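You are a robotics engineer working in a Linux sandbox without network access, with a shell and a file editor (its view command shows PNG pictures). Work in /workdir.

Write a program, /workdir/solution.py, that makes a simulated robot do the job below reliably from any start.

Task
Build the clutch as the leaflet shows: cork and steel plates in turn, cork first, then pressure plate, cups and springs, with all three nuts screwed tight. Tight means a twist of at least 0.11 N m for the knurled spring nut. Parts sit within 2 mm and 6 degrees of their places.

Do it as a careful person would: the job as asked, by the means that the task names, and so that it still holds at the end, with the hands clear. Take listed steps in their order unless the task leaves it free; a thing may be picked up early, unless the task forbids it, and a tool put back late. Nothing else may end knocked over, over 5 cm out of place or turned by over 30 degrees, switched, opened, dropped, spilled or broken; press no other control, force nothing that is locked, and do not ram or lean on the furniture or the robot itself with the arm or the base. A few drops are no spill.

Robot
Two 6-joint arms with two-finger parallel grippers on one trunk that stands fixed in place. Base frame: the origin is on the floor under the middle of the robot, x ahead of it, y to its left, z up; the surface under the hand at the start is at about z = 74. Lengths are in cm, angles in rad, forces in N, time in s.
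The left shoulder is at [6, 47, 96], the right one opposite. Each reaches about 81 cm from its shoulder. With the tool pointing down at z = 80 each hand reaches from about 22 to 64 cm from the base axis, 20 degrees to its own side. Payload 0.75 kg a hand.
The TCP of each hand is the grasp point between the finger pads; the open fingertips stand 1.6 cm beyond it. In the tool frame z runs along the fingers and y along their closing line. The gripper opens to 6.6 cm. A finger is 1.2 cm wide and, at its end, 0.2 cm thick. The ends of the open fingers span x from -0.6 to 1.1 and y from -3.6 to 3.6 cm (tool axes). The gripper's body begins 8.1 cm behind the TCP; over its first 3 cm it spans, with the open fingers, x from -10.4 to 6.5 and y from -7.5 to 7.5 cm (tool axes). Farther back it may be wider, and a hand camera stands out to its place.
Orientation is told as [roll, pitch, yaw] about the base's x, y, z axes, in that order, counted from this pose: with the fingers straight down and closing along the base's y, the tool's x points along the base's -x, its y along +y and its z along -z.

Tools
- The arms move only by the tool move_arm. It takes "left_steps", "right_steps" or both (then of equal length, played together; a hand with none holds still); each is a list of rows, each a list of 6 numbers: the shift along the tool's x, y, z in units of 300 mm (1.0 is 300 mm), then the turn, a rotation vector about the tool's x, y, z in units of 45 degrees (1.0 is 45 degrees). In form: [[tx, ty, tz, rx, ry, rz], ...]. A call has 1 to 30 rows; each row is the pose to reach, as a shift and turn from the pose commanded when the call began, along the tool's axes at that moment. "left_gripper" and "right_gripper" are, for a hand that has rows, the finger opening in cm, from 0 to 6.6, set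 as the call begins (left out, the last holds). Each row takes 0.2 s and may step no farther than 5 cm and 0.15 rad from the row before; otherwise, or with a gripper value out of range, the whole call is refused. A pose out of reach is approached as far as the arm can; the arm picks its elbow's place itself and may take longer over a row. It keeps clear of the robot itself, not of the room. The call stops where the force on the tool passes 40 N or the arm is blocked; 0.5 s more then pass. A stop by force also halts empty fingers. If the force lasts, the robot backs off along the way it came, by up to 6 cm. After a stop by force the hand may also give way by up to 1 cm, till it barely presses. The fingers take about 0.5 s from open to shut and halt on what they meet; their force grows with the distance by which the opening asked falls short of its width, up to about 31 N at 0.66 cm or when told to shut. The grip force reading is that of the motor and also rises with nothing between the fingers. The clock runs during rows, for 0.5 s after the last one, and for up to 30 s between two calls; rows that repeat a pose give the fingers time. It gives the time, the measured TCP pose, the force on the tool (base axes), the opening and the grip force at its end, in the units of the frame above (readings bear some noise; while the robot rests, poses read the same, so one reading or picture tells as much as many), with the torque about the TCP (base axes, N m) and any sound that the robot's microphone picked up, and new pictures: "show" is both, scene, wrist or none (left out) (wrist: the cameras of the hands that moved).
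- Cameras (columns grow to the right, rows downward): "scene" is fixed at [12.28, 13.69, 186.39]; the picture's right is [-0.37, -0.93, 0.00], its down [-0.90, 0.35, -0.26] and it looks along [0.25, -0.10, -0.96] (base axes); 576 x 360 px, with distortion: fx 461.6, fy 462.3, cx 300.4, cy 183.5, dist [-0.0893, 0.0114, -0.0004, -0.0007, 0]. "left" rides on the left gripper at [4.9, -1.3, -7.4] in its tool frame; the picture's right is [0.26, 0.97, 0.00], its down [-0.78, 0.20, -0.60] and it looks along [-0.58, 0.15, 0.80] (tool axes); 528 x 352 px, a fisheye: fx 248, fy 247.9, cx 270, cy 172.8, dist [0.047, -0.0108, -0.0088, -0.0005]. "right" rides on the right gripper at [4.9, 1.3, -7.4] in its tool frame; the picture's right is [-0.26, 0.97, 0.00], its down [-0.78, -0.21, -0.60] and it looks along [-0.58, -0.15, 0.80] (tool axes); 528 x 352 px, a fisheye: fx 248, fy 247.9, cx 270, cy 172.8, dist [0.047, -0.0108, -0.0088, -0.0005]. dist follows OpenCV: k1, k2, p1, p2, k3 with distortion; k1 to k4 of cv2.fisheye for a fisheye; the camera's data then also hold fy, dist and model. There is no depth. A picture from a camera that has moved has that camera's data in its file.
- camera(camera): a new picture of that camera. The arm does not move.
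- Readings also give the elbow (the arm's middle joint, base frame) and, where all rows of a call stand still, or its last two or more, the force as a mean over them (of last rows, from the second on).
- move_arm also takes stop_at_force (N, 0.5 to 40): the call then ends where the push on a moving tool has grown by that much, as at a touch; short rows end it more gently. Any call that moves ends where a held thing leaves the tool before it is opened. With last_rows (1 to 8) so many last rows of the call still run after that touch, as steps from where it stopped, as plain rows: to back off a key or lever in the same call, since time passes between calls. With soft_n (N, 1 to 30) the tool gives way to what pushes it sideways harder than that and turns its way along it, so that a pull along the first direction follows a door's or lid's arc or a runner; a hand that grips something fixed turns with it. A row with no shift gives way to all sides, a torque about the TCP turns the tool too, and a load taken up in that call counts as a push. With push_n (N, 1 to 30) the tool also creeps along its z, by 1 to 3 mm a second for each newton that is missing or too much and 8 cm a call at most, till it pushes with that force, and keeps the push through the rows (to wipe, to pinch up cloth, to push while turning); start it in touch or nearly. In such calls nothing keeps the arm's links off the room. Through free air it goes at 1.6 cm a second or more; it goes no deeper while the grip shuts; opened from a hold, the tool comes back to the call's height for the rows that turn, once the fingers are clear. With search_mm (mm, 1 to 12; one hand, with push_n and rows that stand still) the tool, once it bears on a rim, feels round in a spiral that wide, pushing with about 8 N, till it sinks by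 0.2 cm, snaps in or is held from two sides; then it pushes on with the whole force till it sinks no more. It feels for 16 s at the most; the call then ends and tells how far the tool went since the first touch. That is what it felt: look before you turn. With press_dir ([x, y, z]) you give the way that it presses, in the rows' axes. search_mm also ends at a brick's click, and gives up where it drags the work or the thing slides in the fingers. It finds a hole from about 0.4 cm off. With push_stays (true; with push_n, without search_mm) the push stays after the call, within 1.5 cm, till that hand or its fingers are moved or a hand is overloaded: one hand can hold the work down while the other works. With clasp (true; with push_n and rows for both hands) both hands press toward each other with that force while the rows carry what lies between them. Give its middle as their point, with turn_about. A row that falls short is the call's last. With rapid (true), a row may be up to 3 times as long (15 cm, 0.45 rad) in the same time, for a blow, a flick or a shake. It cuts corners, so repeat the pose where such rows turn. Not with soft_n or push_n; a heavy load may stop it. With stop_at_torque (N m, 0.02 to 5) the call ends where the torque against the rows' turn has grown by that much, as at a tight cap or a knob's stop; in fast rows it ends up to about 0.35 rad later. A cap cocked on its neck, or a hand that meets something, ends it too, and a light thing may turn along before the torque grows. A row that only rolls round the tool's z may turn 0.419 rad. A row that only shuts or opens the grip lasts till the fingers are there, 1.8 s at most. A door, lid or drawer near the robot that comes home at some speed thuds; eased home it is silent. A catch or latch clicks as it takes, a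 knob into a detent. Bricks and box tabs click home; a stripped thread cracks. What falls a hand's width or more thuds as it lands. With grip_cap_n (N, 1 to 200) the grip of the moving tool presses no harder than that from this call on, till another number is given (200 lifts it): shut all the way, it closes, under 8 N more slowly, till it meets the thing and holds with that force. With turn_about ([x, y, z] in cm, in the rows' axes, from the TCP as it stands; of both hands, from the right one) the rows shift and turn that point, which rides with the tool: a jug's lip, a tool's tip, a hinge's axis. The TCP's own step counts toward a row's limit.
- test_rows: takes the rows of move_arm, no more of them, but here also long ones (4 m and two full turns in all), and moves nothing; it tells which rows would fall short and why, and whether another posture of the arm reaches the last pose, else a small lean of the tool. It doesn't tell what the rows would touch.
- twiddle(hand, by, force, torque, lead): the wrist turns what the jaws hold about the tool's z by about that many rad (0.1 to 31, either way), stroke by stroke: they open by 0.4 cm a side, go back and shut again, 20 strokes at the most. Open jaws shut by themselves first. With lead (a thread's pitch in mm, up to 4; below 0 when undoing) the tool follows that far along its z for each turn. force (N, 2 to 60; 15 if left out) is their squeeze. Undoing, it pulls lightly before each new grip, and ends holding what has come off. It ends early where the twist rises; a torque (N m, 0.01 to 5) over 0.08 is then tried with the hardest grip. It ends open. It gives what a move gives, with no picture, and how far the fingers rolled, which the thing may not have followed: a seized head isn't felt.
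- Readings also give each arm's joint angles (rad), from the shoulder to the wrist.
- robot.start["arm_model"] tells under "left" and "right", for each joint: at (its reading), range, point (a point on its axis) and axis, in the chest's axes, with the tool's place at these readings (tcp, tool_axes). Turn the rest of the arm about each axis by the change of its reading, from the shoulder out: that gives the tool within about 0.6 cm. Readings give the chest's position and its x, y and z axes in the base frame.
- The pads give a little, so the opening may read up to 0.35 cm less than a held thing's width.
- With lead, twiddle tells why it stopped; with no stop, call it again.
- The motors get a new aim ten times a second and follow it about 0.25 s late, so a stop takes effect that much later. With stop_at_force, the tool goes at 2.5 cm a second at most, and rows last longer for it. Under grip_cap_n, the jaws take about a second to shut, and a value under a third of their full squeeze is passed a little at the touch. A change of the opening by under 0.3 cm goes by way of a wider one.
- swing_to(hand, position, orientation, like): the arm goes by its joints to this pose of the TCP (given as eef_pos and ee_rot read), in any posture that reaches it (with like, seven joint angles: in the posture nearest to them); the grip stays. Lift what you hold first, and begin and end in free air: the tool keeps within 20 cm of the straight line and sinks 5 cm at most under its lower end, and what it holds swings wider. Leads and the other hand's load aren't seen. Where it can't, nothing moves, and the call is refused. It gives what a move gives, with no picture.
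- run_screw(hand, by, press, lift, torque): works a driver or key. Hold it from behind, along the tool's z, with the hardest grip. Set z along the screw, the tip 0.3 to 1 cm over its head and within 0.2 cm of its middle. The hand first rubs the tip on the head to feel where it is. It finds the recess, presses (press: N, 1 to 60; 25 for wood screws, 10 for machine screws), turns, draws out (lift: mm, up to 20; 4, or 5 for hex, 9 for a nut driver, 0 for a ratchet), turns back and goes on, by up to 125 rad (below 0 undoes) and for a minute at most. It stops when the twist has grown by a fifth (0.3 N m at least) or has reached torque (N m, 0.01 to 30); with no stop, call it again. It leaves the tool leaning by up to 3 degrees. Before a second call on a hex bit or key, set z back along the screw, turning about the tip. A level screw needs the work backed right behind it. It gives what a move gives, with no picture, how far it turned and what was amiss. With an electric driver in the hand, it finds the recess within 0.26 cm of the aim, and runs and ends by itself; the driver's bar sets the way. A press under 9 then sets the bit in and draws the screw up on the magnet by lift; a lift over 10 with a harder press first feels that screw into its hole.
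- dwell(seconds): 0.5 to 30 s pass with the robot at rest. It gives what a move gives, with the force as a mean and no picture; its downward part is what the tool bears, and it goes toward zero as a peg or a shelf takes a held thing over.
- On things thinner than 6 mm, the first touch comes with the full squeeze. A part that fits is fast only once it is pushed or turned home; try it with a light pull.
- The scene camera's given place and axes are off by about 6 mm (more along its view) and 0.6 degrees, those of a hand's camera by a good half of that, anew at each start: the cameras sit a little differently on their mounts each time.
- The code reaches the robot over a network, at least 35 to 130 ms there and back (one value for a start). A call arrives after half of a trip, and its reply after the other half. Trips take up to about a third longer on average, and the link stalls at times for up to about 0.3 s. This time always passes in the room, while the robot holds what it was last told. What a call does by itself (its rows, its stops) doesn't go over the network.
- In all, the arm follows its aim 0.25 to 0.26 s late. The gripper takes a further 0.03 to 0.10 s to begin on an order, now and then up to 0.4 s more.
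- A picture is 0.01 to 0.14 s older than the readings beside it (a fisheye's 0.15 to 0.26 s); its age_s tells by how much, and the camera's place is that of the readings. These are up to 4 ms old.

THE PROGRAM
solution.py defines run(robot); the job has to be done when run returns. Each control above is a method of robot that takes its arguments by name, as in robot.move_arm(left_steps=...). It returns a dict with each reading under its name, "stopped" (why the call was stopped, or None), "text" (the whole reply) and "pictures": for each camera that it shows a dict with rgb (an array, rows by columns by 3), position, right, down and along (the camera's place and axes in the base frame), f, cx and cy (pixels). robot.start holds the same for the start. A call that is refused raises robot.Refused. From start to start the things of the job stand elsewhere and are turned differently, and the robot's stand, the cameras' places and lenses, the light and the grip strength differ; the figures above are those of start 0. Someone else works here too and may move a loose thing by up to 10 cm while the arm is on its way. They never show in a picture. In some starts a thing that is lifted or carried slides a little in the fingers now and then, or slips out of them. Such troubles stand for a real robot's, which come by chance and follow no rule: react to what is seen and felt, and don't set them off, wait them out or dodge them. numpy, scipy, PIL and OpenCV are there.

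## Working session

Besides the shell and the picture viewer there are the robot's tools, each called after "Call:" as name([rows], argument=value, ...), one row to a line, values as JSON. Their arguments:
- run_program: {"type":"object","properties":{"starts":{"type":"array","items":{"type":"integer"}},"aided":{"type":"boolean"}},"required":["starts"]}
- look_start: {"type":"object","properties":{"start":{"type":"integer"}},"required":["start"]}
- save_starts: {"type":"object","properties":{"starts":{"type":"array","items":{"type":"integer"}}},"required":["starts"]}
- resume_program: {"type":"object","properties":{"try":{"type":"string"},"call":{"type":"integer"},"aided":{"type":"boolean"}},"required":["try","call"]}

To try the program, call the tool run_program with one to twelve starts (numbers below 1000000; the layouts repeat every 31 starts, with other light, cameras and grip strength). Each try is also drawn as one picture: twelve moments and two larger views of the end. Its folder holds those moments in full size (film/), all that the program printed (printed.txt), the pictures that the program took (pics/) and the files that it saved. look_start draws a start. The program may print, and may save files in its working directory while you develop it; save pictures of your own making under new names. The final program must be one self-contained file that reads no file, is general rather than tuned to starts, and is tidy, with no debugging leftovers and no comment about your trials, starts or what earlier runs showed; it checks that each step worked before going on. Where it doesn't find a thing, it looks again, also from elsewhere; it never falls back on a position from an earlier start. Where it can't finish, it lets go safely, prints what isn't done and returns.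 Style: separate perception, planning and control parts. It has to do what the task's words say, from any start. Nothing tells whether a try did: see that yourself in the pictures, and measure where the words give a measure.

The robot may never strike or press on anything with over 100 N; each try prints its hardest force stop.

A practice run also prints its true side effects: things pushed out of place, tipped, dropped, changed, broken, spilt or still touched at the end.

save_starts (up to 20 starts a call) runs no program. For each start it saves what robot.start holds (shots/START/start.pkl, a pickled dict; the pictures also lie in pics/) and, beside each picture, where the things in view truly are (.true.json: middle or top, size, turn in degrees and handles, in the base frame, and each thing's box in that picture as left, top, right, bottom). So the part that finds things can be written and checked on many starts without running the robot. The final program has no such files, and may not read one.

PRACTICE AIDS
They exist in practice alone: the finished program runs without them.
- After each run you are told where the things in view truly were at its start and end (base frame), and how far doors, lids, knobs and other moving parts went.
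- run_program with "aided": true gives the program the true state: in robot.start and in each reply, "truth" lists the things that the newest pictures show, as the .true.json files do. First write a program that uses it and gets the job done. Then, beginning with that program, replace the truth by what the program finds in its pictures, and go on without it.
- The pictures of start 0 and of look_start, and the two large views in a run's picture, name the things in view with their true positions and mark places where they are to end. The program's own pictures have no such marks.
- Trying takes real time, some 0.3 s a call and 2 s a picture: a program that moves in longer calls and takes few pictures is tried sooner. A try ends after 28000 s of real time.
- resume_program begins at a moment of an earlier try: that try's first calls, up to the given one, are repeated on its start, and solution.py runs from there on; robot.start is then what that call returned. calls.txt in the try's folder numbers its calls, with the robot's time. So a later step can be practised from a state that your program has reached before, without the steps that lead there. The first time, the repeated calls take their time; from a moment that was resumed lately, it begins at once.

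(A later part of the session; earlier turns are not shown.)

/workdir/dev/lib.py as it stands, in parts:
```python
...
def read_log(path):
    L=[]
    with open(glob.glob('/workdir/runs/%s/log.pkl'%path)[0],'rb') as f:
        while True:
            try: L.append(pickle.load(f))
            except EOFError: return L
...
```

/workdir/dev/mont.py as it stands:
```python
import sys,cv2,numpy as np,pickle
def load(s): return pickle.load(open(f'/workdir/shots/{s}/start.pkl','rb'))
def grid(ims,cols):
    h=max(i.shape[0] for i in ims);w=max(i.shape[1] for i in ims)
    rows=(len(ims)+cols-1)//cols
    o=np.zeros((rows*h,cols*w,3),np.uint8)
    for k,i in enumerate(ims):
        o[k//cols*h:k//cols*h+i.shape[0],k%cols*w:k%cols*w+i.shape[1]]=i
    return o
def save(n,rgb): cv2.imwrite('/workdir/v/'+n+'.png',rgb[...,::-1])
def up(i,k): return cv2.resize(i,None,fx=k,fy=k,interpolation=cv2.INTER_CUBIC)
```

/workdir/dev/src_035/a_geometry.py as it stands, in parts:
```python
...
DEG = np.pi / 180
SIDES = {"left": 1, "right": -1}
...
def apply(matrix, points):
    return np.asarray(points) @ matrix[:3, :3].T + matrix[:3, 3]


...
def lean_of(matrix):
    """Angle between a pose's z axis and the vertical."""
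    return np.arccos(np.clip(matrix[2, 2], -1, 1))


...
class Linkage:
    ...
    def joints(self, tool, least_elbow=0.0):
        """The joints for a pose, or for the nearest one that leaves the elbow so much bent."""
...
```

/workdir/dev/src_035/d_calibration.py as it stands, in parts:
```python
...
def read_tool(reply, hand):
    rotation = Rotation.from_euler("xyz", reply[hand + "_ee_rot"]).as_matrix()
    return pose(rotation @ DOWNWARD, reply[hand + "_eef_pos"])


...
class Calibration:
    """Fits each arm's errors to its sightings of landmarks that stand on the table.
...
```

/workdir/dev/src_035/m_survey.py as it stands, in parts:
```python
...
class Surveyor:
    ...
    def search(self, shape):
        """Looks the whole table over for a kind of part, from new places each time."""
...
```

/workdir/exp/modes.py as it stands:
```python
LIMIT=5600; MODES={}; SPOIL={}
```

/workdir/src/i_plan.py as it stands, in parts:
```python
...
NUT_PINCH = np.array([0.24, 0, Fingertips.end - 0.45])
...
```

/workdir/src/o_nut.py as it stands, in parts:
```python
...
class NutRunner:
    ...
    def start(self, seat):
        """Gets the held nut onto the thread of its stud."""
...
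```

```bash
cd /workdir && cat dev/lib.py dev/w1.py exp/f2.py; sed -n 680,760p runs/037_start430/notes.txt | cut -c1-220
```

```text
import os,glob,pickle,json,sys
os.environ['OPENBLAS_NUM_THREADS']='1'
for f in sorted(glob.glob('/workdir/src/*.py')): exec(compile(open(f).read(),f,'exec'))
from mont import load,grid,save,up
np.set_printoptions(suppress=True,linewidth=200,precision=2)
def read_cam(d):
    u,_,v=np.linalg.svd(np.c_[d['right'],d['down'],d['along']]);return pose(u@v,d['position'])
def overlay(pic,items,k=3,crop=None,mask=False,gamma=1):
    im=(255*(np.clip(pic.colour,0,255)/255)**gamma).astype(np.uint8)
    if mask: im[pic.free==0]=im[pic.free==0]//2+np.array([0,0,100],np.uint8)
    im=up(im,k).copy();U=[]
    for it,col in zip(items,[(0,255,0),(255,0,255),(0,255,255),(255,255,0)]*9):
        P,D,s=it[0].edges(pic.eye_in(it[1]));u=pic.project(apply(it[1],P[s]));u=u[pic.shows(u)];U.append(u)
        for a in u: cv2.circle(im,tuple(int(v) for v in ((a+.5)*k-.5)*4),3,col,-1,cv2.LINE_AA,2)
    if crop:
        u=np.concatenate(U);c=((u.min(0)+u.max(0))/2 if len(u) else np.array([264,100]))
        x0=int(np.clip(c[0]-crop[0]/2,0,528-crop[0]));y0=int(np.clip(c[1]-crop[1]/2,0,352-crop[1]))
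        im=im[y0*k:(y0+crop[1])*k,x0*k:(x0+crop[0])*k]
    return np.ascontiguousarray(im)
def label(im,t):
    cv2.putText(im,t,(3,14),0,.5,(0,0,0),3);cv2.putText(im,t,(3,14),0,.5,(255,255,0),1);return im
def shape_bundle(views,names,prior,spreads=(2,1.5,1,1,.8,.7,.7),sig=.3):
    """views: [pic, shape, guess, pose]; tunes class attributes"""
    cls=type(views[0][1]);x0=np.array([getattr(cls,n) for n in names],float)
    for sp in spreads:
        H=np.eye(len(names))/sig**2;x=np.array([getattr(cls,n) for n in names],float);b=H@(x0-x)
        for v in views:
            pic,sh,g,T=v;f=fit_shape(pic,sh,g,prior,(sp,),T);v[3]=T=f.pose
            eye=pic.eye_in(T);P,D,s=sh.edges(eye);s=s&pic.shows(pic.project(apply(T,P)))
            if s.sum()<8: continue
            m,w,J,_=edge_offsets(pic,T,P[s],D[s],sp);S=[];w=w*.15
            for n in names:
                a=getattr(cls,n);setattr(cls,n,a+1e-4);S.append(np.sum(J[:,:3]*(sh.edges(eye)[0]-P)[s],1)/1e-4);setattr(cls,n,a)
            S=np.array(S).T;A=np.linalg.inv(J.T*w@J+prior);C=S.T*w@J
            H+=S.T*w@S-C@A@C.T;b+=S.T*w@m-C@A@(J.T*w@m+prior@step_between(T,g))
        for n,v in zip(names,x+np.linalg.solve(H,b)): setattr(cls,n,float(v))
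    print(', '.join('%s %.3f(%.3f)'%(n,getattr(cls,n),e) for n,e in zip(names,np.sqrt(np.diag(np.linalg.inv(H))))))
def start_pic(S,h):
    d=S['pictures'][h];pic=Picture(d,read_cam(d));f=None
    for hull in Fingertips(S[h+'_finger_gap']).hulls(): pic.hide(apply(f.pose,hull))
    return pic
def read_log(path):
    L=[]
    with open(glob.glob('/workdir/runs/%s/log.pkl'%path)[0],'rb') as f:
        while True:
            try: L.append(pickle.load(f))
            except EOFError: return L
def shots_of(L,cal):
    return [Shot(h,cal.linkage[h].joints(read_tool(r,h)),r[h+'_finger_gap'],r['pictures'][h]) for n,kw,r in L if isinstance(r,dict) for h in SIDES if h in r.get('pictures',{})]
def standing(p): return flat_pose(p[0,3],p[1,3],TABLE,yaw_of(p))
def calibrate(L,most=40):
    S=L[0][2];cal=Calibration(S);SH=shots_of(L,cal);tr={};B=None
    for sh in SH[:2]:
        side=SIDES[sh.hand];cal.learn_mount(sh);pic=cal.picture(sh);f=find_tray(pic,Tray(side),np.array([48,10+32*side,74.]),22)
        tr[sh.hand]=Thing(Tray(side),standing(f.pose));cal.record(sh,pic,tr[sh.hand],f)
    cal.solve(4)
    for k,sh in enumerate(SH[2:most]):
        pic=cal.picture(sh)
        for t in tr.values():
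            if pic.shows(pic.project(apply(t.pose,t.shape.edges(None)[0]))).mean()<.35: continue
            f=nearby_fit(pic,t.shape,t.pose,doubt(1,1,2,2))
            if merit(f)<.6: f=max(f,find_tray(pic,t.shape,t.pose[:3,3],5),key=merit)
            if merit(f)>.55: cal.record(sh,pic,t,f)
        cal.solve(2)
    return cal,SH,tr
def all_truth(L):
    things=[]
    for n,kw,r in L:
        for t in (r.get('truth',[]) if isinstance(r,dict) else []):
            things=[o for o in things if np.linalg.norm(np.array(o['centre'])-t['centre'])>.6 or o['name']!=t['name']]+[t]
    return things
KIND={'cork plate':CorkPlate,'steel plate':SteelPlate,'pressure plate':PressurePlate,'spring cup':Cup,'clutch spring':Spring,'knurled spring nut':Nut}
class _U(pickle.Unpickler):
    def persistent_load(s,i): return None
    def find_class(s,m,n):
        if m=='<run_path>': return globals().get(n) or type(n,(),{})
        return super().find_class(m,n)
def state(run,n): return _U(open(glob.glob('/workdir/runs/%s*/state_%d.pkl'%(run,n))[0],'rb')).load()[1]
def survey_data(run):
    p=sorted(glob.glob('/workdir/runs/%s/state_*.pkl'%run),key=lambda p:int(p.split('_')[-1][:-4]))[0]
    sc,shots=_U(open(p,'rb')).load()[1][:2];L=read_log(run)[:27]
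    return sc,shots,all_truth(L)
def saved(run,k=0): return _U(open(sorted(glob.glob('/workdir/runs/%s/state_*.pkl'%run),key=lambda p:int(p.split('_')[-1][:-4]))[k],'rb')).load()[1]

def note(*a): pass
def tell(T): return '%s yaw %.1f lean %.1f' % (T[:3, 3].round(2), yaw_of(T) / DEG, lean_of(T) / DEG)
def true_near(*a): return ''
def in_tool(a, b): return np.r_[b[:3, 3] - a[:3, 3], turn_vector(b[:3, :3] @ a[:3, :3].T) / DEG]
class _J(pickle.Unpickler):
    def persistent_load(s,i): return None
    def find_class(s,m,n): return globals()[n] if m=='sol' else super().find_class(m,n)
def job_at(run,n): return _J(open('/tmp/rp/%s/job_%d.pkl'%(run,n),'rb')).load()
def shot_at(L,cal,k):
    r=L[k][2];h=[h for h in SIDES if h in r.get('pictures',{})][0]
    return Shot(h,cal.linkage[h].joints(read_tool(r,h)),r[h+'_finger_gap'],r['pictures'][h])
from lib import *
L=read_log('037_start456');cal=Calibration(L[0][2])
for k in [335,336,337,338,339,340,341,342,343,353,354,355,356,357,485,486,487,488,489,490,491,492,493]:
    r=L[k][2];T=read_tool(r,'left');q=cal.linkage['left'].joints(T)
    print(k,apply(T,TIP),'lean %.0f'%(180-lean_of(T)/DEG),'z',T[:3,2],'y',T[:3,1],q,r['left_contact_force'])
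import resource
START=int(os.getcwd().split('_start')[-1]) if '_start' in os.getcwd() else 0
exec(open('/workdir/exp/modes.py').read())
class TimeUp(Exception): pass
def spoil(job,name,shift,yaw):
    insert=Fitter.insert;done=[]
    def bad(s,seat):
        if done or not seat.shape.name.startswith(name): return insert(s,seat)
        done.append(1);seat=s.bring(seat);seat=seat._replace(pose=shifted(seat.pose,shift)@pose(rot_z(yaw*DEG)));note('SPOILED')
        s.worker.arm.edge(s.over_seat(seat,s.OVER_WALL-.2),s.worker.load.foot());s.leave(4.5)
    Fitter.insert=bad
def drops(most,low=2,high=9):
    bring=Fitter.bring;count={};rng=np.random.default_rng(START)
    def dropping(s,seat):
        key=(seat.shape.name,seat.stud);w=s.worker
        turned=s.planner.in_basket(w.arm.hand,w.load.true_hold(),seat)[1]
        if count.get(key,0)>=most or turned is None: return bring(s,seat)
        count[key]=count.get(key,0)+1;tool=s.over_seat(turned,12.0)
        shift=rng.uniform(low,high)*heading(w.space.bearing(w.arm.hand,tool[:3,3])+np.pi+rng.uniform(-1.7,1.7))
        w.go(shifted(tool,shift));note('DROPPING',seat.shape.name,shift);w.arm.grip(3.5);w.arm.grip(0,show='wrist')
        note('DROPPED',[(t['centre'],t['tilt']) for t in _robot[0].truth if t['name'].endswith(seat.shape.name) and np.hypot(*(t['centre']-s.scene.basket.pose[:3,3])[:2])<16])
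        raise Slip('a part slipped out of the fingers')
    Fitter.bring=dropping
def small_drops():
    bring=Fitter.bring;done=set();rng=np.random.default_rng(START)
    def dropping(s,seat):
        key=(seat.shape.name,seat.stud);w=s.worker
        turned=s.planner.in_basket(w.arm.hand,w.load.true_hold(),seat)[1]
        if key in done or turned is None or isinstance(seat.shape,Plate): return bring(s,seat)
        done.add(key);kind=rng.integers(3);tool=s.over_seat(turned,12.0)
        if kind==1:
            mid=blend(raised(w.arm.tool(),max(tool[2,3]-2-w.arm.tool()[2,3],0)),tool,rng.uniform(.1,.8))
            if np.isfinite(w.space.strain(w.arm.hand,mid)) and w.space.clearance(apply(mid,HAND_BODY))>1: w.go(mid)
        if kind==2: w.go(shifted(tool,rng.uniform(0,4)*heading(w.space.bearing(w.arm.hand,tool[:3,3])+np.pi+rng.uniform(-1.7,1.7))))
        at=(w.arm.tool()@w.load.held)[:3,3];note('DROPPING',seat.shape.name,kind,at);w.arm.grip(3.5);w.arm.grip(0,show='wrist')
        note('DROPPED',[(t['centre'],t['tilt']) for t in _robot[0].truth if t['name'].endswith(seat.shape.name) and np.hypot(*(t['centre']-at)[:2])<16])
        raise Slip('a part slipped out of the fingers')
    Fitter.bring=dropping;NutRunner.tighten=lambda s,seat:True
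    fill=Job.fill
    def lenient(s,seat):
        try: fill(s,seat);note('FILLED',seat.shape.name)
        except Impasse as e:
            note('IMPASSE',e);s.scene.basket.shape.mounted.append(Thing(seat.shape,seat.pose));s.scene.seat_unchecked=False;s.open_seats.pop(0);s.worker.withdraw()
            for p in list(filter(s.scene.is_on_basket,s.scene.parts)): s.scene.parts.remove(p)
    Job.fill=lenient
def run(robot):
    t=time.time();robot=logged(robot);mode=MODES.get(START,'')
    send=Arm.send
    def timed(s,*a,**k):
        if time.time()-t>LIMIT: raise TimeUp
        return send(s,*a,**k)
    Arm.send=timed
    job=Job(robot)
    try:
        try:
            if 'rings' in mode: job.open_seats=job.open_seats[:8]
            if 'steels' in mode:
                S=job.open_seats;job.open_seats=[S[0]]+[S[1]._replace(pose=raised(S[1].pose,.2*k)) for k in range(2 if START in SPOIL else 3)]
            if mode=='drops':
                S=job.open_seats;job.open_seats=[S[0],S[1],S[7]];drops(2)
            if 'sdrop' in mode: small_drops()
            if START in SPOIL: spoil(job,*SPOIL[START])
            job.persist(job.surveyor.take_stock)
            note('STOCK',[(s.name,job.scene.missing(s)) for s in (CorkPlate,SteelPlate,PressurePlate,Cup,Spring,Nut) if job.scene.missing(s)])
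            if 'small' in mode:
                job.scene.basket.shape.mounted+=[Thing(s.shape,s.pose) for s in job.open_seats[:7]];del job.open_seats[:7]
                _m=Scene.missing;Scene.missing=lambda s,sh:0 if sh.name in('cork plate','steel plate') else _m(s,sh)
            while job.open_seats:
                note('SEAT',job.open_seats[0].shape.name,'sim %.0f real %.0f'%(robot.last['time'],time.time()-t));job.fill(job.open_seats[0])
        except Impasse as e: print('Cannot go on:',e);note('IMPASSE',e)
        job.finish()
    except TimeUp: print('time up')
    finally: note('END sim %.0f real %.0f cpu %.0f rss %.0f'%(robot.last['time'],time.time()-t,time.process_time(),resource.getrusage(0).ru_maxrss/1e3))
[370] identify nut [40.95 -1.52 74.8 ] yaw 0.0 lean 0.1 0.59 94 ('TRUE', [41.6, -1.5, 74.8], -113.0, 0)
[370]    there nut 0.59 0.41 0.83
[372] identify nut [41.   -1.5  74.78] yaw 0.0 lean 0.0 0.54 90 ('TRUE', [41.6, -1.5, 74.8], -113.0, 0)
[372]    there nut 0.54 0.43 0.94
[372] identify nut [40.96 -1.51 74.83] yaw -0.0 lean 0.2 0.59 90 ('TRUE', [41.6, -1.5, 74.8], -113.0, 0)
[372]    there nut 0.59 0.45 0.53
[372]    there nut 0.59 0.42 0.83
[372]    there nut 0.54 0.43 0.94
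[372]    there nut 0.59 0.45 0.53
[372] MOVE nut 0.79 left 30 True [40.95 -1.52 74.8 ] yaw 0.0 lean 0.1
[373] sight nut [41.06 -1.51 74.73] yaw 0.0 lean 0.1 0.56 100 [ 0.11  0.01 -0.07] ('TRUE', [41.6, -1.5, 74.8], -113.0, 0)
[373]    there nut 0.56 0.44 0.98
[374] sight nut [41.   -1.52 74.79] yaw -0.0 lean 0.1 0.56 98 [-0.06 -0.    0.06] ('TRUE', [41.6, -1.5, 74.8], -113.0, 0)
[374]    there nut 0.56 0.45 0.96
[375]     edge -0.70 [ 0.06 -0.08  0.09 -0.  ]
[376]     edge -0.76 [-0.09  0.28 -0.29  0.01]
[377]     edge -0.41 [ 0.03 -0.03  0.18 -0.01]
[378] gap 1.37 of 1.46 [-0.03 -0.14  0.08 -0.01]
[379] held [-0.04  0.02  0.07 -0.04  0.18  0.02] 0.70 67 gap 1.37 [41.03 -1.36 79.21] yaw -30.1 lean 0.6 ('TRUE', [41.5, -1.3, 79.3], -112.0, 0)
[380] held [-0.01  0.01  0.02 -0.05  0.17  0.03] 0.65 68 gap 1.37 [55.12  3.5  86.44] yaw -14.6 lean 1.0 ('TRUE', [55.7, 3.4, 86.5], -97.0, 1)
[380]   basket 0.53 173 [53.22  3.56 73.93] yaw -89.4 lean 0.2 ('TRUE', [53.9, 3.5, 78.3], -90.0, 0)
[380]   in basket [ 0.07  1.86 12.52] yaw 74.8 lean 0.8
[382]     edge -1.10 [-0.02 -0.13  0.57 -0.  ]
[382] held [ 0.    0.    0.   -0.08  0.15  0.05] 0.58 68 gap 1.37 [55.38  3.71 83.45] yaw -14.2 lean 0.9 ('TRUE', [55.9, 3.6, 83.5], -96.0, 1)
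[382]   basket 0.51 148 [53.32  3.61 73.92] yaw -89.5 lean 0.4 ('TRUE', [53.9, 3.5, 78.3], -90.0, 0)
[382]   in basket [-0.09  2.13  9.51] yaw 75.4 lean 1.1
[383]     edge 0.00 [0.12 0.08 0.06 0.01]
[384]     edge 0.00 [-0.02 -0.1  -0.08  0.  ]
[385]     edge 0.00 [ 0.16 -0.02  0.03 -0.  ]
[385] lined [ 0.16 -0.02  0.59 -0.  ]
[386]     edge -0.30 [-0.06  0.17 -0.18  0.  ]
[387]     edge -0.21 [-0.06  0.01  0.05  0.  ]
[387] nut down [-0.06  0.01 -0.02  0.  ]
[388] felt in [-0.15  0.04  0.12  0.  ]
[389] nut turned [-0.09  0.21  0.4   0.8 ] [0.   0.02 0.06]
[390] nut lifted [ 0.12 -0.16 -0.17 -0.  ]
[392] opened 1.95 from 1.36
[393]   basket 0.54 160 [53.28  3.51 73.98] yaw -89.7 lean 0.4 ('TRUE', [53.9, 3.5, 78.3], -90.0, 0)
[393]   seat fits [0.21 0.35 0.37]
[393]   seat fit [0.01 2.14 9.08] yaw 0.0 lean 0.6 0.46 100
[393]    fill 0.73
[393] LAID nut hang -0.31 [0.01 2.14 9.08] yaw 0.0 lean 0.6 want [0.   2.11 9.4 ] yaw 0.0 lean 0.0 ('TRUE', [56.0, 3.5, 83.1], -137.0, 0) ('TRUE', [53.9, 3.5, 78.3], -90.0, 0)
[394]   back [-0.31 -0.02 -2.67 -0.01] ('TRUE', [56.0, 3.5, 83.1], -137.0, 0) ('TRUE', [53.9, 3.5, 78.3], -90.0, 0)
[394]   basket 0.50 201 [53.31  3.5  73.78] yaw -89.7 lean 0.2 ('TRUE', [53.9, 3.5, 78.3], -90.0, 0)
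[396]     edge -1.88 [ 0.12 -0.22  0.58 -0.  ]
[397]     edge 0.58 [ 0.05  0.14 -0.53  0.  ]
[398]     edge 0.00 [-0.02  0.07 -0.05  0.  ]
[399]   hold [-0.   -0.01 -0.57  0.  ] gap 1.7 lean 20
[400] spin 1.98 of 2.00 None [0.11 0.54 0.07] 1.57
[400] turns 0.31
[402]   back [ 0.14  0.27 -0.37  0.02] ('TRUE', [56.0, 3.4, 83.1], 108.0, 0) ('TRUE', [53.9, 3.5, 78.3], -90.0, 0)
[402]   basket 0.51 156 [53.08  3.38 73.71] yaw -86.0 lean 0.8 ('TRUE', [53.9, 3.5, 78.3], -90.0, 0)
[403]     edge -0.48 [0.19 0.01 0.18 0.  ]
[404]     edge 0.00 [-0.01 -0.09 -0.13 -0.  ]
[405]   hold [-0.    0.13 -0.04  0.  ] gap 1.57 lean 20
[406] spin 1.97 of 2.00 None [-0.12  0.51  0.04] 1.57
[406] turns 0.63
[408]   back [-0.01  0.11 -0.16  0.04] ('TRUE', [56.0, 3.5, 83.0], -24.0, 0) ('TRUE', [53.9, 3.5, 78.3], -90.0, 0)
[408]   basket 0.50 144 [53.08  3.42 74.08] yaw -86.2 lean 0.8 ('TRUE', [53.9, 3.5, 78.3], -90.0, 0)
[409]     edge 0.00 [ 0.07 -0.03  0.63 -0.01]
[410]   hold [ 0.21  0.24  0.81 -0.  ] gap 1.56 lean 20
[411] spin 1.98 of 2.00 None [0.   0.56 0.1 ] 1.57
[411] turns 0.94
[413]   back [-2.19 -2.77  0.63  0.05] ('TRUE', [58.8, 6.0, 83.6], -108.0, 5) ('TRUE', [57.9, 4.1, 78.9], -37.0, 5)
[413]   basket 0.13 138 [55.05  3.31 74.15] yaw -82.0 lean 0.6 ('TRUE', [57.9, 4.1, 78.9], -37.0, 5)
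[415]     edge 0.44 [ 4.69  5.64 -1.53  0.02]
[416]     edge -1.53 [-0.11 -0.28  0.58 -0.01]
[417]     edge 0.00 [-0.16 -0.16  0.07 -0.01]
[418]     edge 0.00 [ 0.12 -0.01  0.05  0.  ]
[419]   hold [-0.03 -0.45  0.45 -0.  ] gap 0.69 lean 20
[421] SETBACK the fingers missed the nut on its stud
[423]   basket 0.11 185 [53.59  3.11 74.36] yaw -84.3 lean 1.2 ('TRUE', [57.9, 3.8, 78.3], -33.0, 0)
[423]   seat fits [0.11 0.14 0.18]
[423]   seat fit [0.11 2.11 9.13] yaw -0.0 lean 3.2 0.23 98
[423]    fill 0.00
[423] LAID nut not seen
[424]   basket 0.10 224 [53.49  2.65 73.78] yaw -85.7 lean 0.8 ('TRUE', [57.9, 3.8, 78.3], -33.0, 0)
[424]   seat fits [0.1  0.12 0.16]
[424]   seat fit [0.   2.19 9.48] yaw 0.0 lean 1.8 0.21 94
[424]    fill 0.01
[424] LAID nut not seen
```

```bash
cd /workdir && cat > dev/w2.py <<'E'
from lib import *
L=read_log('037_start430');cal=Calibration(L[0][2])
for k in range(398,416):
    n,kw,r=L[k];T=read_tool(r,'left');q=cal.linkage['left'].joints(T)
    b=[(t['centre'],t.get('turn'),t.get('tilt')) for t in r.get('truth',[]) if 'basket' in t['name']]
    print(k,apply(T,NUT_PINCH),'lean %.0f'%(180-lean_of(T)/DEG),q,r['left_contact_force'],r['left_wrist_torque'],r['left_finger_gap'],len(kw['left_steps']),{a:b for a,b in kw.items() if a!='left_steps'},b)
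    t=r['text']
    print('     ',[l for l in t.split('\n') if not l.startswith(('left_','right_','time','chest'))])
E
cd dev && python3 w2.py | cut -c1-330
```

```text
398 [55.87  2.39 83.47] lean 23 [-0.74  1.25  0.41  0.04  1.09 -1.03] [-3.6, 4.2, -0.9] [-0.05, -0.03, -0.04] 2.59 1 {} [([53.9, 3.5, 78.3], None, 0)]
      ["left joints allow a turn about the tool's z of: [4.014, -1.92]", 'stops so far: 1, the hardest at 40 N']
399 [55.85  2.47 83.47] lean 23 [-0.74  1.25  0.41  0.04  1.09 -1.03] [-4.5, 4.2, 0.5] [0.34, 0.11, -0.03] 1.7 3 {'left_gripper': 0.0} [([53.9, 3.5, 78.3], None, 0)]
      ["left joints allow a turn about the tool's z of: [4.014, -1.92]", 'stops so far: 1, the hardest at 40 N']
400 [55.82  2.34 83.73] lean 23 [-0.75  1.25  0.39  0.04  1.1   0.95] [2.7, -2.7, 4.7] [0.11, 0.54, 0.07] 1.57 5 {'turn_about': [0.24, 0.0, 0.0]} [([53.9, 3.5, 78.3], None, 0)]
      ["left joints allow a turn about the tool's z of: [2.094, -4.014]", 'stops so far: 1, the hardest at 40 N']
401 [55.95  2.23 83.71] lean 23 [-0.75  1.25  0.4   0.04  1.09  0.96] [4.3, -3.8, 0.5] [0.01, 0.04, 0.04] 2.62 3 {'left_gripper': 2.6} [([53.9, 3.5, 78.3], None, 0)]
      ["left joints allow a turn about the tool's z of: [2.094, -4.014]", 'stops so far: 1, the hardest at 40 N']
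402 [55.7   2.18 83.28] lean 23 [-0.75  1.25  0.41  0.05  1.08 -1.02] [0.7, -1.0, -0.6] [-0.01, 0.02, -0.05] 2.62 5 {'turn_about': [0.24, 0.0, 0.0], 'show': 'wrist'} [([53.9, 3.5, 78.3], None, 0)]
      ["left joints allow a turn about the tool's z of: [4.014, -1.92]", 'stops so far: 1, the hardest at 40 N']
403 [55.55  2.49 82.62] lean 22 [-0.75  1.25  0.43  0.06  1.08 -1.04] [3.4, -2.6, 0.1] [0.06, 0.04, -0.02] 2.62 1 {} [([53.9, 3.5, 78.3], None, 0)]
      ["left joints allow a turn about the tool's z of: [4.014, -1.92]", 'stops so far: 1, the hardest at 40 N']
404 [55.75  2.58 82.76] lean 22 [-0.74  1.25  0.43  0.07  1.08 -1.05] [0.3, 1.6, -0.5] [0.04, 0.05, -0.05] 2.62 1 {} [([53.9, 3.5, 78.3], None, 0)]
      ["left joints allow a turn about the tool's z of: [4.014, -1.92]", 'stops so far: 1, the hardest at 40 N']
405 [55.74  2.37 82.86] lean 23 [-0.75  1.25  0.43  0.07  1.07 -1.04] [-1.1, -0.2, -1.1] [0.34, 0.0, 0.04] 1.57 3 {'left_gripper': 0.0} [([53.9, 3.5, 78.3], None, 0)]
      ["left joints allow a turn about the tool's z of: [4.014, -1.92]", 'stops so far: 1, the hardest at 40 N']
406 [55.88  2.58 82.91] lean 22 [-0.75  1.26  0.41  0.06  1.09  0.93] [0.6, -0.9, -1.0] [-0.12, 0.51, 0.04] 1.57 5 {'turn_about': [0.24, 0.0, 0.0]} [([53.9, 3.5, 78.3], None, 0)]
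      ["left joints allow a turn about the tool's z of: [2.094, -4.014]", 'stops so far: 1, the hardest at 40 N']
407 [56.02  2.71 82.96] lean 23 [-0.75  1.25  0.42  0.08  1.08  0.94] [-0.5, 1.0, 0.1] [0.04, 0.02, 0.03] 2.59 3 {'left_gripper': 2.6} [([53.9, 3.5, 78.3], None, 0)]
      ["left joints allow a turn about the tool's z of: [2.094, -4.014]", 'stops so far: 1, the hardest at 40 N']
408 [55.75  2.38 82.98] lean 23 [-0.75  1.25  0.42  0.07  1.08 -1.01] [-3.4, 2.9, -0.3] [-0.05, -0.02, -0.02] 2.59 5 {'turn_about': [0.24, 0.0, 0.0], 'show': 'wrist'} [([53.9, 3.5, 78.3], None, 0)]
      ["left joints allow a turn about the tool's z of: [4.014, -1.92]", 'stops so far: 1, the hardest at 40 N']
409 [55.67  2.55 82.34] lean 22 [-0.75  1.26  0.43  0.07  1.08 -1.06] [8.2, -6.4, -0.8] [0.01, 0.02, -0.02] 2.59 1 {} [([53.9, 3.5, 78.3], None, 0)]
      ["left joints allow a turn about the tool's z of: [4.014, -1.92]", 'stops so far: 1, the hardest at 40 N']
410 [55.53  2.28 82.38] lean 22 [-0.75  1.26  0.43  0.07  1.07 -1.05] [1.0, -2.1, -3.5] [0.31, 0.12, 0.06] 1.56 3 {'left_gripper': 0.0} [([53.9, 3.5, 78.3], None, 0)]
      ["left joints allow a turn about the tool's z of: [4.014, -1.92]", 'stops so far: 1, the hardest at 40 N']
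411 [55.99  2.9  82.5 ] lean 22 [-0.75  1.26  0.42  0.08  1.08  0.92] [3.0, -1.8, 0.0] [0.0, 0.56, 0.1] 1.57 5 {'turn_about': [0.24, 0.0, 0.0]} [([53.9, 3.5, 78.3], None, 0)]
      ["left joints allow a turn about the tool's z of: [2.094, -4.014]", 'stops so far: 1, the hardest at 40 N']
412 [56.    2.94 82.49] lean 22 [-0.75  1.26  0.42  0.08  1.08  0.93] [2.3, -1.9, -0.5] [-0.09, 0.01, 0.05] 2.58 3 {'left_gripper': 2.6} [([53.9, 3.5, 78.3], None, 0)]
      ["left joints allow a turn about the tool's z of: [2.094, -4.014]", 'stops so far: 1, the hardest at 40 N']
413 [57.98  5.28 82.58] lean 23 [-0.71  1.26  0.41  0.12  1.09 -0.95] [10.5, 0.8, 0.6] [2.13, 0.29, -1.36] 2.59 5 {'turn_about': [0.24, 0.0, 0.0], 'show': 'wrist'} [([57.9, 4.1, 78.9], None, 5)]
      ["left joints allow a turn about the tool's z of: [4.014, -1.92]", 'stops so far: 1, the hardest at 40 N']
414 [58.05  5.44 82.76] lean 22 [-0.7   1.25  0.44  0.09  1.08 -1.03] [16.8, 2.0, -0.4] [3.33, 0.12, -1.47] 2.5 4 {} [([58.2, 4.3, 79.1], None, 6)]
      ["left joints allow a turn about the tool's z of: [4.014, -1.92]", 'stops so far: 1, the hardest at 40 N']
415 [50.99 -2.97 84.52] lean 26 [-0.78  1.23  0.44 -0.19  1.06 -1.04] [0.4, 0.8, -2.2] [0.03, -0.1, 0.02] 2.57 2 {} [([57.9, 3.8, 78.3], None, 0)]
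      ["left joints allow a turn about the tool's z of: [4.014, -1.92]", 'stops so far: 1, the hardest at 40 N']
```

```bash
cd /workdir && cat > dev/w2.py <<'E'
import re,glob,numpy as np
np.set_printoptions(suppress=True,linewidth=200,precision=2)
H=[];B=[]
for f in sorted(glob.glob('/workdir/runs/03[2-7]_start*/notes.txt')):
    for l in open(f):
        m=re.search(r'  hold \[([^\]]*)\] gap (\S+) lean (\d+)',l)
        if m: H.append([float(x) for x in m[1].split()]+[float(m[2]),float(m[3])])
        m=re.search(r'  back \[([^\]]*)\]',l)
        if m: B.append([float(x) for x in m[1].split()])
H=np.array(H);B=np.array(B);B=B[B[:,2]>-2]
print(len(H),np.percentile(H[:,2],[0,.1,1,5,50,95,99,99.9,100]))
for lo,hi in((0,1),(1,10),(10,18),(18,50)):
    h=H[(H[:,5]>=lo)&(H[:,5]<hi)];print(lo,len(h),np.percentile(h[:,2],[0,1,5,50,95,99,100]),(h[:,2]>.4).sum(),np.percentile(np.hypot(h[:,0],h[:,1]),[50,95,99,100]))
print(len(B),np.percentile(B[:,2],[0,.1,1,5,50,95,99,99.9,100]),np.percentile(np.hypot(B[:,0],B[:,1]),[50,95,99,99.9,100]))
E
python3 dev/w2.py; cat > dev/w3.py <<'E'
from lib import *
import multiprocessing as mp
def one(p):
    run=p.split('/')[-2];L=read_log(run);cal=Calibration(L[0][2]);out=[]
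    for k,(n,kw,r) in enumerate(L):
        if not isinstance(r,dict) or not kw: continue
        for h in SIDES:
            if h+'_steps' in kw:
                q=cal.linkage[h].joints(read_tool(r,h))
                if q[1]>1.28 or 'at its end' in r['text']: out.append((run,k,h,q,np.array(r[h+'_contact_force']),[l for l in r['text'].split('\n') if 'at its end' in l],r[h+'_joint angles'],r[h+'_elbow']))
    return out
if __name__=='__main__':
    with mp.Pool(4) as P: R=sum(P.map(one,sorted(glob.glob('/workdir/runs/03[3-7]_start*/log.pkl'))),[])
    pickle.dump(R,open('/tmp/q2.pkl','wb'));print(len(R))
E
cd dev && time python3 w3.py; python3 - <<'E'
import pickle
S=pickle.load(open('/workdir/shots/0/start.pkl','rb'))
print(S['arm_model']['left'])
E
```

```text
1264 [-1.35 -0.94 -0.62 -0.35 -0.01  0.31  0.63  0.89  0.96]
0 951 [-0.65 -0.41 -0.3  -0.01  0.27  0.4   0.48] 9 [0.08 0.17 0.22 0.34]
1 46 [-0.75 -0.64 -0.49 -0.03  0.4   0.57  0.68] 3 [0.09 0.17 0.18 0.18]
10 76 [-1.35 -1.07 -0.5  -0.03  0.36  0.53  0.96] 1 [0.1  0.18 0.42 0.62]
18 191 [-0.83 -0.8  -0.57  0.01  0.66  0.8   0.92] 16 [0.09 0.24 0.37 3.13]
1190 [-1.96 -1.85 -1.42 -1.02 -0.06  0.49  0.79  1.1   1.26] [0.2  0.54 0.67 1.62 3.53]
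668
{'at': [0.91351, 0.33318, 0.0, 1.21178, 0.00052, 1.62001, 0.90879], 'range': [[-3.05433, 3.05433], [-1.81514, 1.22173], [0.0, 0.0], [0.03491, 3.10669], [-3.05433, 3.05433], [-1.8326, 2.19911], [-3.05433, 3.05433]], 'point': [[6.0, 47.0, -4.8], [6.0, 47.0, 0.0], [6.0, 47.0, 0.0], [15.43, 34.78, 26.4], [27.65, 18.95, 26.92], [33.76, 11.04, 27.17], [33.61, 11.23, 16.7]], 'axis': [[0.0, 0.0, -1.0], [0.7916, 0.611, 0.0], [0.0, 0.0, 0.0], [0.7916, 0.611, 0.0], [-0.6108, 0.7913, -0.0258], [0.7916, 0.611, -0.0005], [0.0147, -0.0183, 0.9997]], 'slides': [False, False, False, False, False, False, False], 'tcp': [33.47, 11.4, 7.21], 'tool_axes': [[-0.9999, 0.0038, 0.014], [0.0041, 0.9998, 0.0182], [-0.0139, 0.0183, -0.9997]]}
real	0m6.970s
user	0m3.160s
sys	0m2.381s
```

```bash
cd /workdir && cat > dev/w4.py <<'E'
import pickle,numpy as np
np.set_printoptions(suppress=True,linewidth=200,precision=3)
R=pickle.load(open('/tmp/q2.pkl','rb'))
E=[r for r in R if r[5]]
print(len(E))
for r in E[:12]: print(r[0],r[1],r[2],r[3],r[4],r[5],r[6][1],r[7])
print()
Q=np.array([r[3] for r in R]);F=np.array([np.linalg.norm(r[4]) for r in R]);s=np.array([1 if r[2]=='left' else -1 for r in R])
for h in (1,-1):
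  for lo in np.arange(-1.3,.7,.1):
    m=(s==h)&(Q[:,0]*h>=lo)&(Q[:,0]*h<lo+.1)
    if m.any():
        o=np.argsort(-Q[m,1])[:8];print(h,'%.1f'%lo,m.sum(),Q[m,1][o],F[m][o].round(0))
E
python3 dev/w4.py; sed -n 95,216p src/a_geometry.py
```

```text
27
034_start394 351 left [-0.776  1.36   0.493  0.387  0.715  1.894] [-10.   10.9   9.3] ['left hand out of reach, approached as far as the arm can: row 4 (row 4: joint 2 at its end (1 is at the shoulder); short by 0.4 cm and 0.0 rad)'] 1.164 [27.47, 26.02, 102.36]
034_start394 369 left [-0.745  1.358  0.479  0.287  0.722 -1.105] [-11.8  11.3   8.6] ['left hand out of reach, approached as far as the arm can: row 2 (row 2: joint 2 at its end (1 is at the shoulder); short by 0.5 cm and 0.0 rad)'] 1.161 [28.18, 26.73, 102.61]
034_start402 682 right [0.915 1.209 0.704 0.089 0.377 3.061] [-0.9 -1.6  6.3] ['right hand out of reach, approached as far as the arm can: row 8 (row 8: joint 6 at its end (1 is at the shoulder); short by 2.0 cm and 0.122 rad)'] 1.012 [23.67, -24.34, 106.84]
034_start402 690 right [0.911 1.233 0.672 0.12  0.376 3.056] [-1.6 -1.3  2.3] ['right hand out of reach, approached as far as the arm can: row 7 (row 7: joint 6 at its end (1 is at the shoulder); short by 0.2 cm and 0.052 rad)'] 1.035 [23.59, -24.14, 106.29]
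037_start425 378 left [-0.77   1.356  0.478  0.418  0.701 -1.218] [-10.5  10.6   8. ] ['left hand out of reach, approached as far as the arm can: row 4 (row 4: joint 2 at its end (1 is at the shoulder); short by 0.7 cm and 0.017 rad)'] 1.161 [27.48, 26.11, 102.61]
037_start425 380 left [-0.771  1.358  0.487  0.402  0.731 -1.198] [-11.8  11.7   7.4] ['left hand out of reach, approached as far as the arm can: row 3 (row 3: joint 2 at its end (1 is at the shoulder); short by 0.5 cm and 0.0 rad)'] 1.162 [27.51, 26.29, 102.38]
037_start425 392 left [-0.753  1.35   0.457  0.307  0.723 -1.12 ] [-14.4  13.    8.9] ['left hand out of reach, approached as far as the arm can: row 5 (row 5: joint 2 at its end (1 is at the shoulder); short by 1.0 cm and 0.017 rad)'] 1.154 [27.81, 26.75, 102.61]
037_start425 394 left [-0.753  1.361  0.507  0.322  0.72  -1.133] [-10.6   8.9   9.4] ['left hand out of reach, approached as far as the arm can: row 5 (row 5: joint 2 at its end (1 is at the shoulder); short by 0.5 cm and 0.0 rad)'] 1.166 [27.5, 26.62, 102.22]
037_start430 707 right [0.789 1.107 0.906 0.11  0.214 3.045] [2.4 0.6 3.2] ['right hand out of reach, approached as far as the arm can: row 5 (row 5: joint 6 at its end (1 is at the shoulder); short by 1.8 cm and 0.105 rad)'] 0.911 [25.14, -27.61, 109.6]
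037_start430 714 right [0.793 1.108 0.898 0.062 0.232 3.057] [-0.6 -2.5  4. ] ['right hand out of reach, approached as far as the arm can: row 4 (row 4: joint 6 at its end (1 is at the shoulder); short by 1.0 cm and 0.035 rad)'] 0.913 [25.35, -27.58, 109.56]
037_start430 720 right [0.795 1.105 0.947 0.066 0.119 3.085] [ 2.8  1.2 -1.3] ['right hand out of reach, approached as far as the arm can: row 5 (row 5: joint 6 at its end (1 is at the shoulder); short by 2.0 cm and 0.087 rad)'] 0.911 [25.15, -27.47, 109.61]
037_start430 728 right [0.793 1.111 0.934 0.087 0.135 3.061] [ 4.   2.3 -0.7] ['right hand out of reach, approached as far as the arm can: row 5 (row 5: joint 6 at its end (1 is at the shoulder); short by 2.1 cm and 0.087 rad)'] 0.916 [25.22, -27.59, 109.17]

1 -1.3 6 [1.313 1.313 1.309 1.304 1.298 1.291] [4. 2. 2. 4. 7. 9.]
1 -1.2 48 [1.438 1.435 1.434 1.433 1.433 1.433 1.431 1.428] [6. 5. 7. 3. 5. 8. 8. 1.]
1 -1.1 45 [1.388 1.387 1.381 1.377 1.377 1.374 1.369 1.367] [4. 8. 7. 3. 9. 4. 9. 1.]
1 -1.0 63 [1.37  1.369 1.368 1.368 1.367 1.365 1.351 1.351] [8. 5. 9. 9. 2. 2. 4. 5.]
1 -0.9 39 [1.373 1.34  1.331 1.329 1.327 1.319 1.315 1.314] [4. 2. 3. 2. 7. 2. 1. 4.]
1 -0.8 254 [1.414 1.414 1.412 1.412 1.408 1.404 1.391 1.385] [5. 9. 5. 1. 4. 7. 6. 8.]
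1 -0.7 52 [1.399 1.398 1.398 1.394 1.392 1.391 1.387 1.377] [4. 4. 5. 5. 6. 6. 3. 6.]
1 -0.6 14 [1.319 1.311 1.306 1.298 1.297 1.292 1.29  1.289] [8. 3. 7. 2. 9. 3. 5. 9.]
1 -0.5 10 [1.364 1.363 1.356 1.331 1.318 1.285 1.285 1.283] [2. 8. 8. 7. 7. 8. 3. 9.]
1 -0.4 9 [1.314 1.313 1.312 1.306 1.302 1.29  1.29  1.286] [ 1.  2. 11.  2.  2.  3.  3.  2.]
-1 -1.0 5 [1.308 1.304 1.286 1.233 1.209] [1. 8. 2. 3. 7.]
-1 -0.9 24 [1.336 1.317 1.317 1.315 1.312 1.309 1.307 1.306] [ 6.  9. 15.  7. 10.  2. 17.  7.]
-1 -0.8 24 [1.42  1.419 1.419 1.411 1.404 1.396 1.394 1.318] [4. 5. 8. 9. 7. 6. 5. 9.]
-1 -0.7 46 [1.405 1.403 1.4   1.392 1.374 1.37  1.369 1.368] [2. 1. 6. 6. 5. 6. 8. 2.]
-1 -0.6 8 [1.395 1.394 1.393 1.383 1.359 1.352 1.303 1.297] [6. 6. 8. 7. 6. 7. 5. 9.]
-1 -0.5 12 [1.34  1.339 1.331 1.317 1.314 1.303 1.302 1.295] [5. 1. 5. 4. 6. 1. 1. 4.]
-1 -0.3 9 [1.429 1.426 1.422 1.412 1.388 1.388 1.375 1.37 ] [2. 3. 0. 7. 5. 6. 2. 5.]
def step_between(start, end):
    """Shift and rotation vector from one pose to another, in the first one's axes."""
    change = inverse(start) @ end
    return np.r_[change[:3, 3], turn_vector(change[:3, :3])]


def blend(start, end, share):
    return start @ step_pose(share * step_between(start, end))


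def shifted(matrix, shift):
    return pose(matrix[:3, :3], matrix[:3, 3] + shift)


def raised(matrix, height):
    return shifted(matrix, height * UP)


def rolled(tool, pivot, angle):
    """A pose turned about a line along its z through a point of its own frame."""
    return tool @ pose(rot_z(angle), pivot - rot_z(angle) @ pivot)


def swivelled(tool, pivot, angle):
    """A pose turned clockwise about the vertical through a point of its own frame."""
    centre = apply(tool, pivot)
    return pose(rot_z(-angle), centre - rot_z(-angle) @ centre) @ tool


def yaw_of(matrix):
    return np.arctan2(matrix[1, 0] - matrix[0, 1], matrix[0, 0] + matrix[1, 1])


def lean_of(matrix):
    """Angle between a pose's z axis and the vertical."""
    return np.arccos(np.clip(matrix[2, 2], -1, 1))


def wrap(angle, period=2 * np.pi):
    return (angle + period / 2) % period - period / 2


def unit(vector):
    return vector / (np.linalg.norm(vector, axis=-1, keepdims=True) + 1e-12)


def apart(a, b):
    """Horizontal distance between two poses."""
    return np.hypot(*(a[:2, 3] - b[:2, 3]))


def heading(angle):
    return np.array([np.cos(angle), np.sin(angle), 0.0])


def box_distance(points, low, high):
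    """Signed distance from points to an axis-aligned box."""
    excess = np.maximum(np.asarray(low) - points, points - np.asarray(high))
    return np.linalg.norm(np.maximum(excess, 0), axis=-1) + np.minimum(excess.max(-1), 0)


def cylinder_distance(points, radius, low, high):
    """Signed distance from points to a cylinder about the z axis."""
    across = np.hypot(points[..., 0], points[..., 1]) - radius
    along = np.maximum(low - points[..., 2], points[..., 2] - high)
    outside = np.hypot(np.maximum(across, 0), np.maximum(along, 0))
    return outside + np.minimum(np.maximum(across, along), 0)


class Linkage:
    """Kinematics of one arm.

    Its joints are heading, shoulder (from upright), elbow (from straight),
    forearm roll, wrist pitch and wrist roll.
    """

    def __init__(self, model, chest):
        points = np.array(model["point"])
        self.shoulder = points[1] + chest
        self.upper = np.linalg.norm(points[3] - points[1])
        self.fore = np.linalg.norm(points[5] - points[3])
        self.hand = np.linalg.norm(model["tcp"] - points[5])

    def forward(self, q):
        upper = rot_z(q[0]) @ rot_y(q[1])
        fore = upper @ rot_y(q[2])
        hand = fore @ rot_z(q[3]) @ rot_y(q[4]) @ rot_z(q[5])
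        reach = self.upper * upper[:, 2] + self.fore * fore[:, 2] + self.hand * hand[:, 2]
        return pose(hand, self.shoulder + reach)

    def axes(self, q):
        """The direction of each joint's axis and a point on it."""
        turns, frame = [], np.eye(3)
        for angle, about in zip(q, (rot_z, rot_y, rot_y, rot_z, rot_y, rot_z)):
            frame = frame @ about(angle)
            turns.append(frame)
        elbow = self.shoulder + self.upper * turns[1][:, 2]
        wrist = elbow + self.fore * turns[2][:, 2]
        return (np.array([frame[:, k] for frame, k in zip(turns, (2, 1, 1, 2, 1, 2))]),
                np.array([self.shoulder, self.shoulder, elbow, wrist, wrist, wrist]))

    def joints(self, tool, least_elbow=0.0):
        """The joints for a pose, or for the nearest one that leaves the elbow so much bent."""
        wrist = tool[:3, 3] - self.hand * tool[:3, 2] - self.shoulder
        cosine = (wrist @ wrist - self.upper ** 2 - self.fore ** 2) / (2 * self.upper * self.fore)
        elbow = np.arccos(np.clip(cosine, -1, np.cos(least_elbow)))
        shoulder = np.arctan2(np.hypot(wrist[0], wrist[1]), wrist[2]) - np.arctan2(
            self.fore * np.sin(elbow), self.upper + self.fore * np.cos(elbow))
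        bearing = np.arctan2(wrist[1], wrist[0])
        hand = (rot_z(bearing) @ rot_y(shoulder + elbow)).T @ tool[:3, :3]
        return np.array([bearing, shoulder, elbow, np.arctan2(hand[1, 2], hand[0, 2]),
                         np.arccos(np.clip(hand[2, 2], -1, 1)),
                         np.arctan2(hand[2, 1], -hand[2, 0])])

    def levers(self, q):
        """How far the hand lies out from the shoulder, the elbow and the wrist, in arm lengths."""
        hand = 0.4 * self.hand * (np.sin(q[1] + q[2]) * np.cos(q[4])
                                  + np.cos(q[1] + q[2]) * np.sin(q[4]) * np.cos(q[3]))
        fore = hand + self.fore * np.sin(q[1] + q[2])
        return np.array([fore + self.upper * np.sin(q[1]), fore, hand]) / (self.upper + self.fore)
```

```bash
cd /workdir && cat dev/rp.py | head -60; grep -n "MOVE\|SETBACK\|gap [0-9.]* of\|MAKE\|ASIDE\|IMPASSE" runs/037_start456/notes.txt | sed -n 18,90p | cut -c1-200; grep -n "basket" runs/037_start456/notes.txt | tail -1; ls runs/037_start456 | head -20; ls runs/037_start456/pics | wc -l
```

```text
"""replay a run's own solution.py against its log; pickles the Job at the given call numbers: rp.py RUN n1 n2 ..."""
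import sys,os,pickle,types
run=sys.argv[1];marks=sorted(map(int,sys.argv[2:]));D='/workdir/runs/'+run
os.makedirs('/tmp/rp/'+run,exist_ok=True);os.chdir('/tmp/rp/'+run)
f=open(D+'/log.pkl','rb')
class Refused(Exception): pass
class Done(BaseException): pass
m=types.ModuleType('sol');sys.modules['sol']=m;exec(compile(open(D+'/solution.py').read(),'sol','exec'),m.__dict__)
if os.path.exists(D+'/modes.txt'): m.MODES={m.START:open(D+'/modes.txt').read()}
m.LIMIT=1e9
jobs=[];init=m.Job.__init__
def I(s,r): init(s,r);jobs.append(s)
m.Job.__init__=I
class P(pickle.Pickler):
    def persistent_id(s,o): return 'robot' if isinstance(o,(m.Logged,R)) else None
class R:
    Refused=Refused
    def __init__(s): s.start=pickle.load(f)[2];s.n=0
    def __getattr__(s,name):
        if name.startswith('_'): raise AttributeError(name)
        def call(**kw):
            if s.n in marks:
                P(open('job_%d.pkl'%s.n,'wb')).dump(jobs[0]);print('saved',s.n)
                if s.n==marks[-1]: raise Done
            s.n+=1;n,k,r=pickle.load(f)
            assert n==name and k.keys()==kw.keys(),(s.n,'diverged')
            if isinstance(r,str): raise Refused(r)
            return r
        return call
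try: m.run(R())
except Done: pass
278:[168] MOVE steel plate 3.40 right 8 False [ 38.08 -24.21  76.26] yaw 2.8 lean 0.4
286:[175] gap 1.27 of 1.3450000000000002 [ 0.03 -0.09  0.05  0.01]
295:[182] MOVE steel plate 1.12 left 15 True [35.32 -4.75 76.22] yaw -45.5 lean 2.8
304:[190] gap 1.27 of 1.3450000000000002 [-0.29 -0.03  0.08 -0.01]
333:[202] MOVE cork plate 0.86 left 0 True [55.32 53.01 76.36] yaw -17.3 lean 0.1
342:[209] gap 1.7 of 1.8099999999999996 [ 0.03  0.04 -0.09 -0.  ]
370:[221] MOVE pressure plate 2.05 right 42 True [ 49.83 -37.47  74.31] yaw -120.0 lean 0.1
379:[229] gap 1.18 of 1.2 [ 0.03  0.05  0.08 -0.  ]
405:[239] MOVE spring cup 0.01 left 0 True [47.64 27.08 76.49] yaw 0.0 lean 0.1
416:[247] gap 1.99 of 2.09 [-0.15  0.05  0.2   0.  ]
444:[259] MOVE spring cup 0.01 left 0 True [52.18 23.87 75.07] yaw 0.0 lean 0.1
454:[265] gap 1.94 of 2.09 [ 0.09 -0.15  0.01 -0.  ]
481:[276] MOVE spring cup 0.29 left 12 True [58.35 19.29 75.07] yaw 0.0 lean 0.1
492:[283] gap 1.97 of 2.09 [0.04 0.05 0.17 0.01]
521:[296] MOVE spring 0.28 left 12 True [52.37 10.31 75.54] yaw -0.0 lean 0.4
529:[302] gap 1.14 of 1.24 [ 0.06 -0.08 -0.12 -0.  ]
559:[316] MOVE spring 0.40 left 12 True [63.01 23.04 75.49] yaw -0.0 lean 0.2
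568:[323] gap 1.14 of 1.24 [-0.3   0.04 -0.26 -0.  ]
595:[334] MOVE spring 7.32 left 58 False [60.61  2.52 74.59] yaw 7.4 lean 90.0
607:[343] gap 0.0 of 1.24 [-0.21  0.06 -1.86 -0.01]
608:[344] SETBACK the fingers missed the spring
619:[351] MOVE spring 7.41 left -58 False [60.47  2.75 74.59] yaw 7.0 lean 90.0
630:[360] gap 0.0 of 1.24 [-0.21  0.32 -2.84  0.01]
631:[361] SETBACK the fingers missed the spring
642:[368] MOVE spring 10.28 left -58 False [60.18  2.69 74.62] yaw 8.3 lean 90.0
654:[377] gap 0.01 of 1.24 [-0.36  0.21 -3.24 -0.  ]
655:[378] SETBACK the fingers missed the spring
666:[384] MOVE spring 10.46 left 62 False [60.16  2.72 74.65] yaw 8.6 lean 90.0
678:[392] gap 0.0 of 1.24 [ 0.6   0.05 -1.61  0.01]
680:[393] SETBACK stopped in row 2 (left hand): the force on the tool passed its limit at 40 N (the readings are from after the stop); the commanded pose is now the measured one
681:[394] MOVE spring 12.43 left 58 False [60.15  2.49 74.6 ] yaw 8.2 lean 90.0
684:[395] SETBACK the spring is not where it was
695:[401] MOVE spring 12.49 left 58 False [60.22  2.55 74.68] yaw 9.4 lean 89.9
698:[402] SETBACK the spring is not where it was
709:[408] MOVE spring 13.06 left -58 False [60.36  2.49 74.64] yaw 7.9 lean 90.0
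721:[417] gap 0.0 of 1.24 [-0.66  0.58 -2.82 -0.  ]
722:[418] SETBACK the fingers missed the spring
733:[424] MOVE spring 12.90 left 58 False [60.58  2.78 74.63] yaw 9.1 lean 90.0
736:[425] SETBACK the spring is not where it was
747:[431] MOVE spring 14.17 left 62 False [60.26  2.64 74.65] yaw 7.9 lean 90.0
750:[432] SETBACK the spring is not where it was
761:[438] MOVE spring 15.31 left 62 False [60.18  2.71 74.65] yaw 8.0 lean 90.0
773:[447] gap 0.01 of 1.24 [ 0.1  -0.05 -1.55  0.  ]
774:[448] SETBACK the fingers missed the spring
785:[455] MOVE spring 16.19 left -58 False [60.2   2.7  74.63] yaw 8.0 lean 90.0
798:[464] gap 0.03 of 1.24 [-0.13  0.12 -1.53  0.  ]
799:[465] SETBACK the fingers missed the spring
810:[471] MOVE spring 12.88 left 66 False [59.76  3.86 74.62] yaw 5.7 lean 90.0
813:[472] SETBACK the spring is not where it was
824:[477] MOVE spring 13.68 left 66 False [59.75  3.89 74.64] yaw 6.6 lean 90.0
827:[478] SETBACK the spring is not where it was
838:[483] MOVE spring 11.63 left 90 False [60.06  3.61 74.61] yaw 7.8 lean 90.2
851:[493] gap 0.03 of 1.24 [-0.59  0.5  -2.48  0.  ]
852:[494] SETBACK the fingers missed the spring
853:[494] IMPASSE the fingers missed the spring
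590:[334]   basket 0.52 251 [37.58 13.41 74.16] yaw -9.2 lean 0.2 ('TRUE', [38.4, 12.9, 78.3], -10.0, 0)
calls.txt
film
film.png
log.pkl
notes.txt
pics
printed.txt
solution.py
472
```

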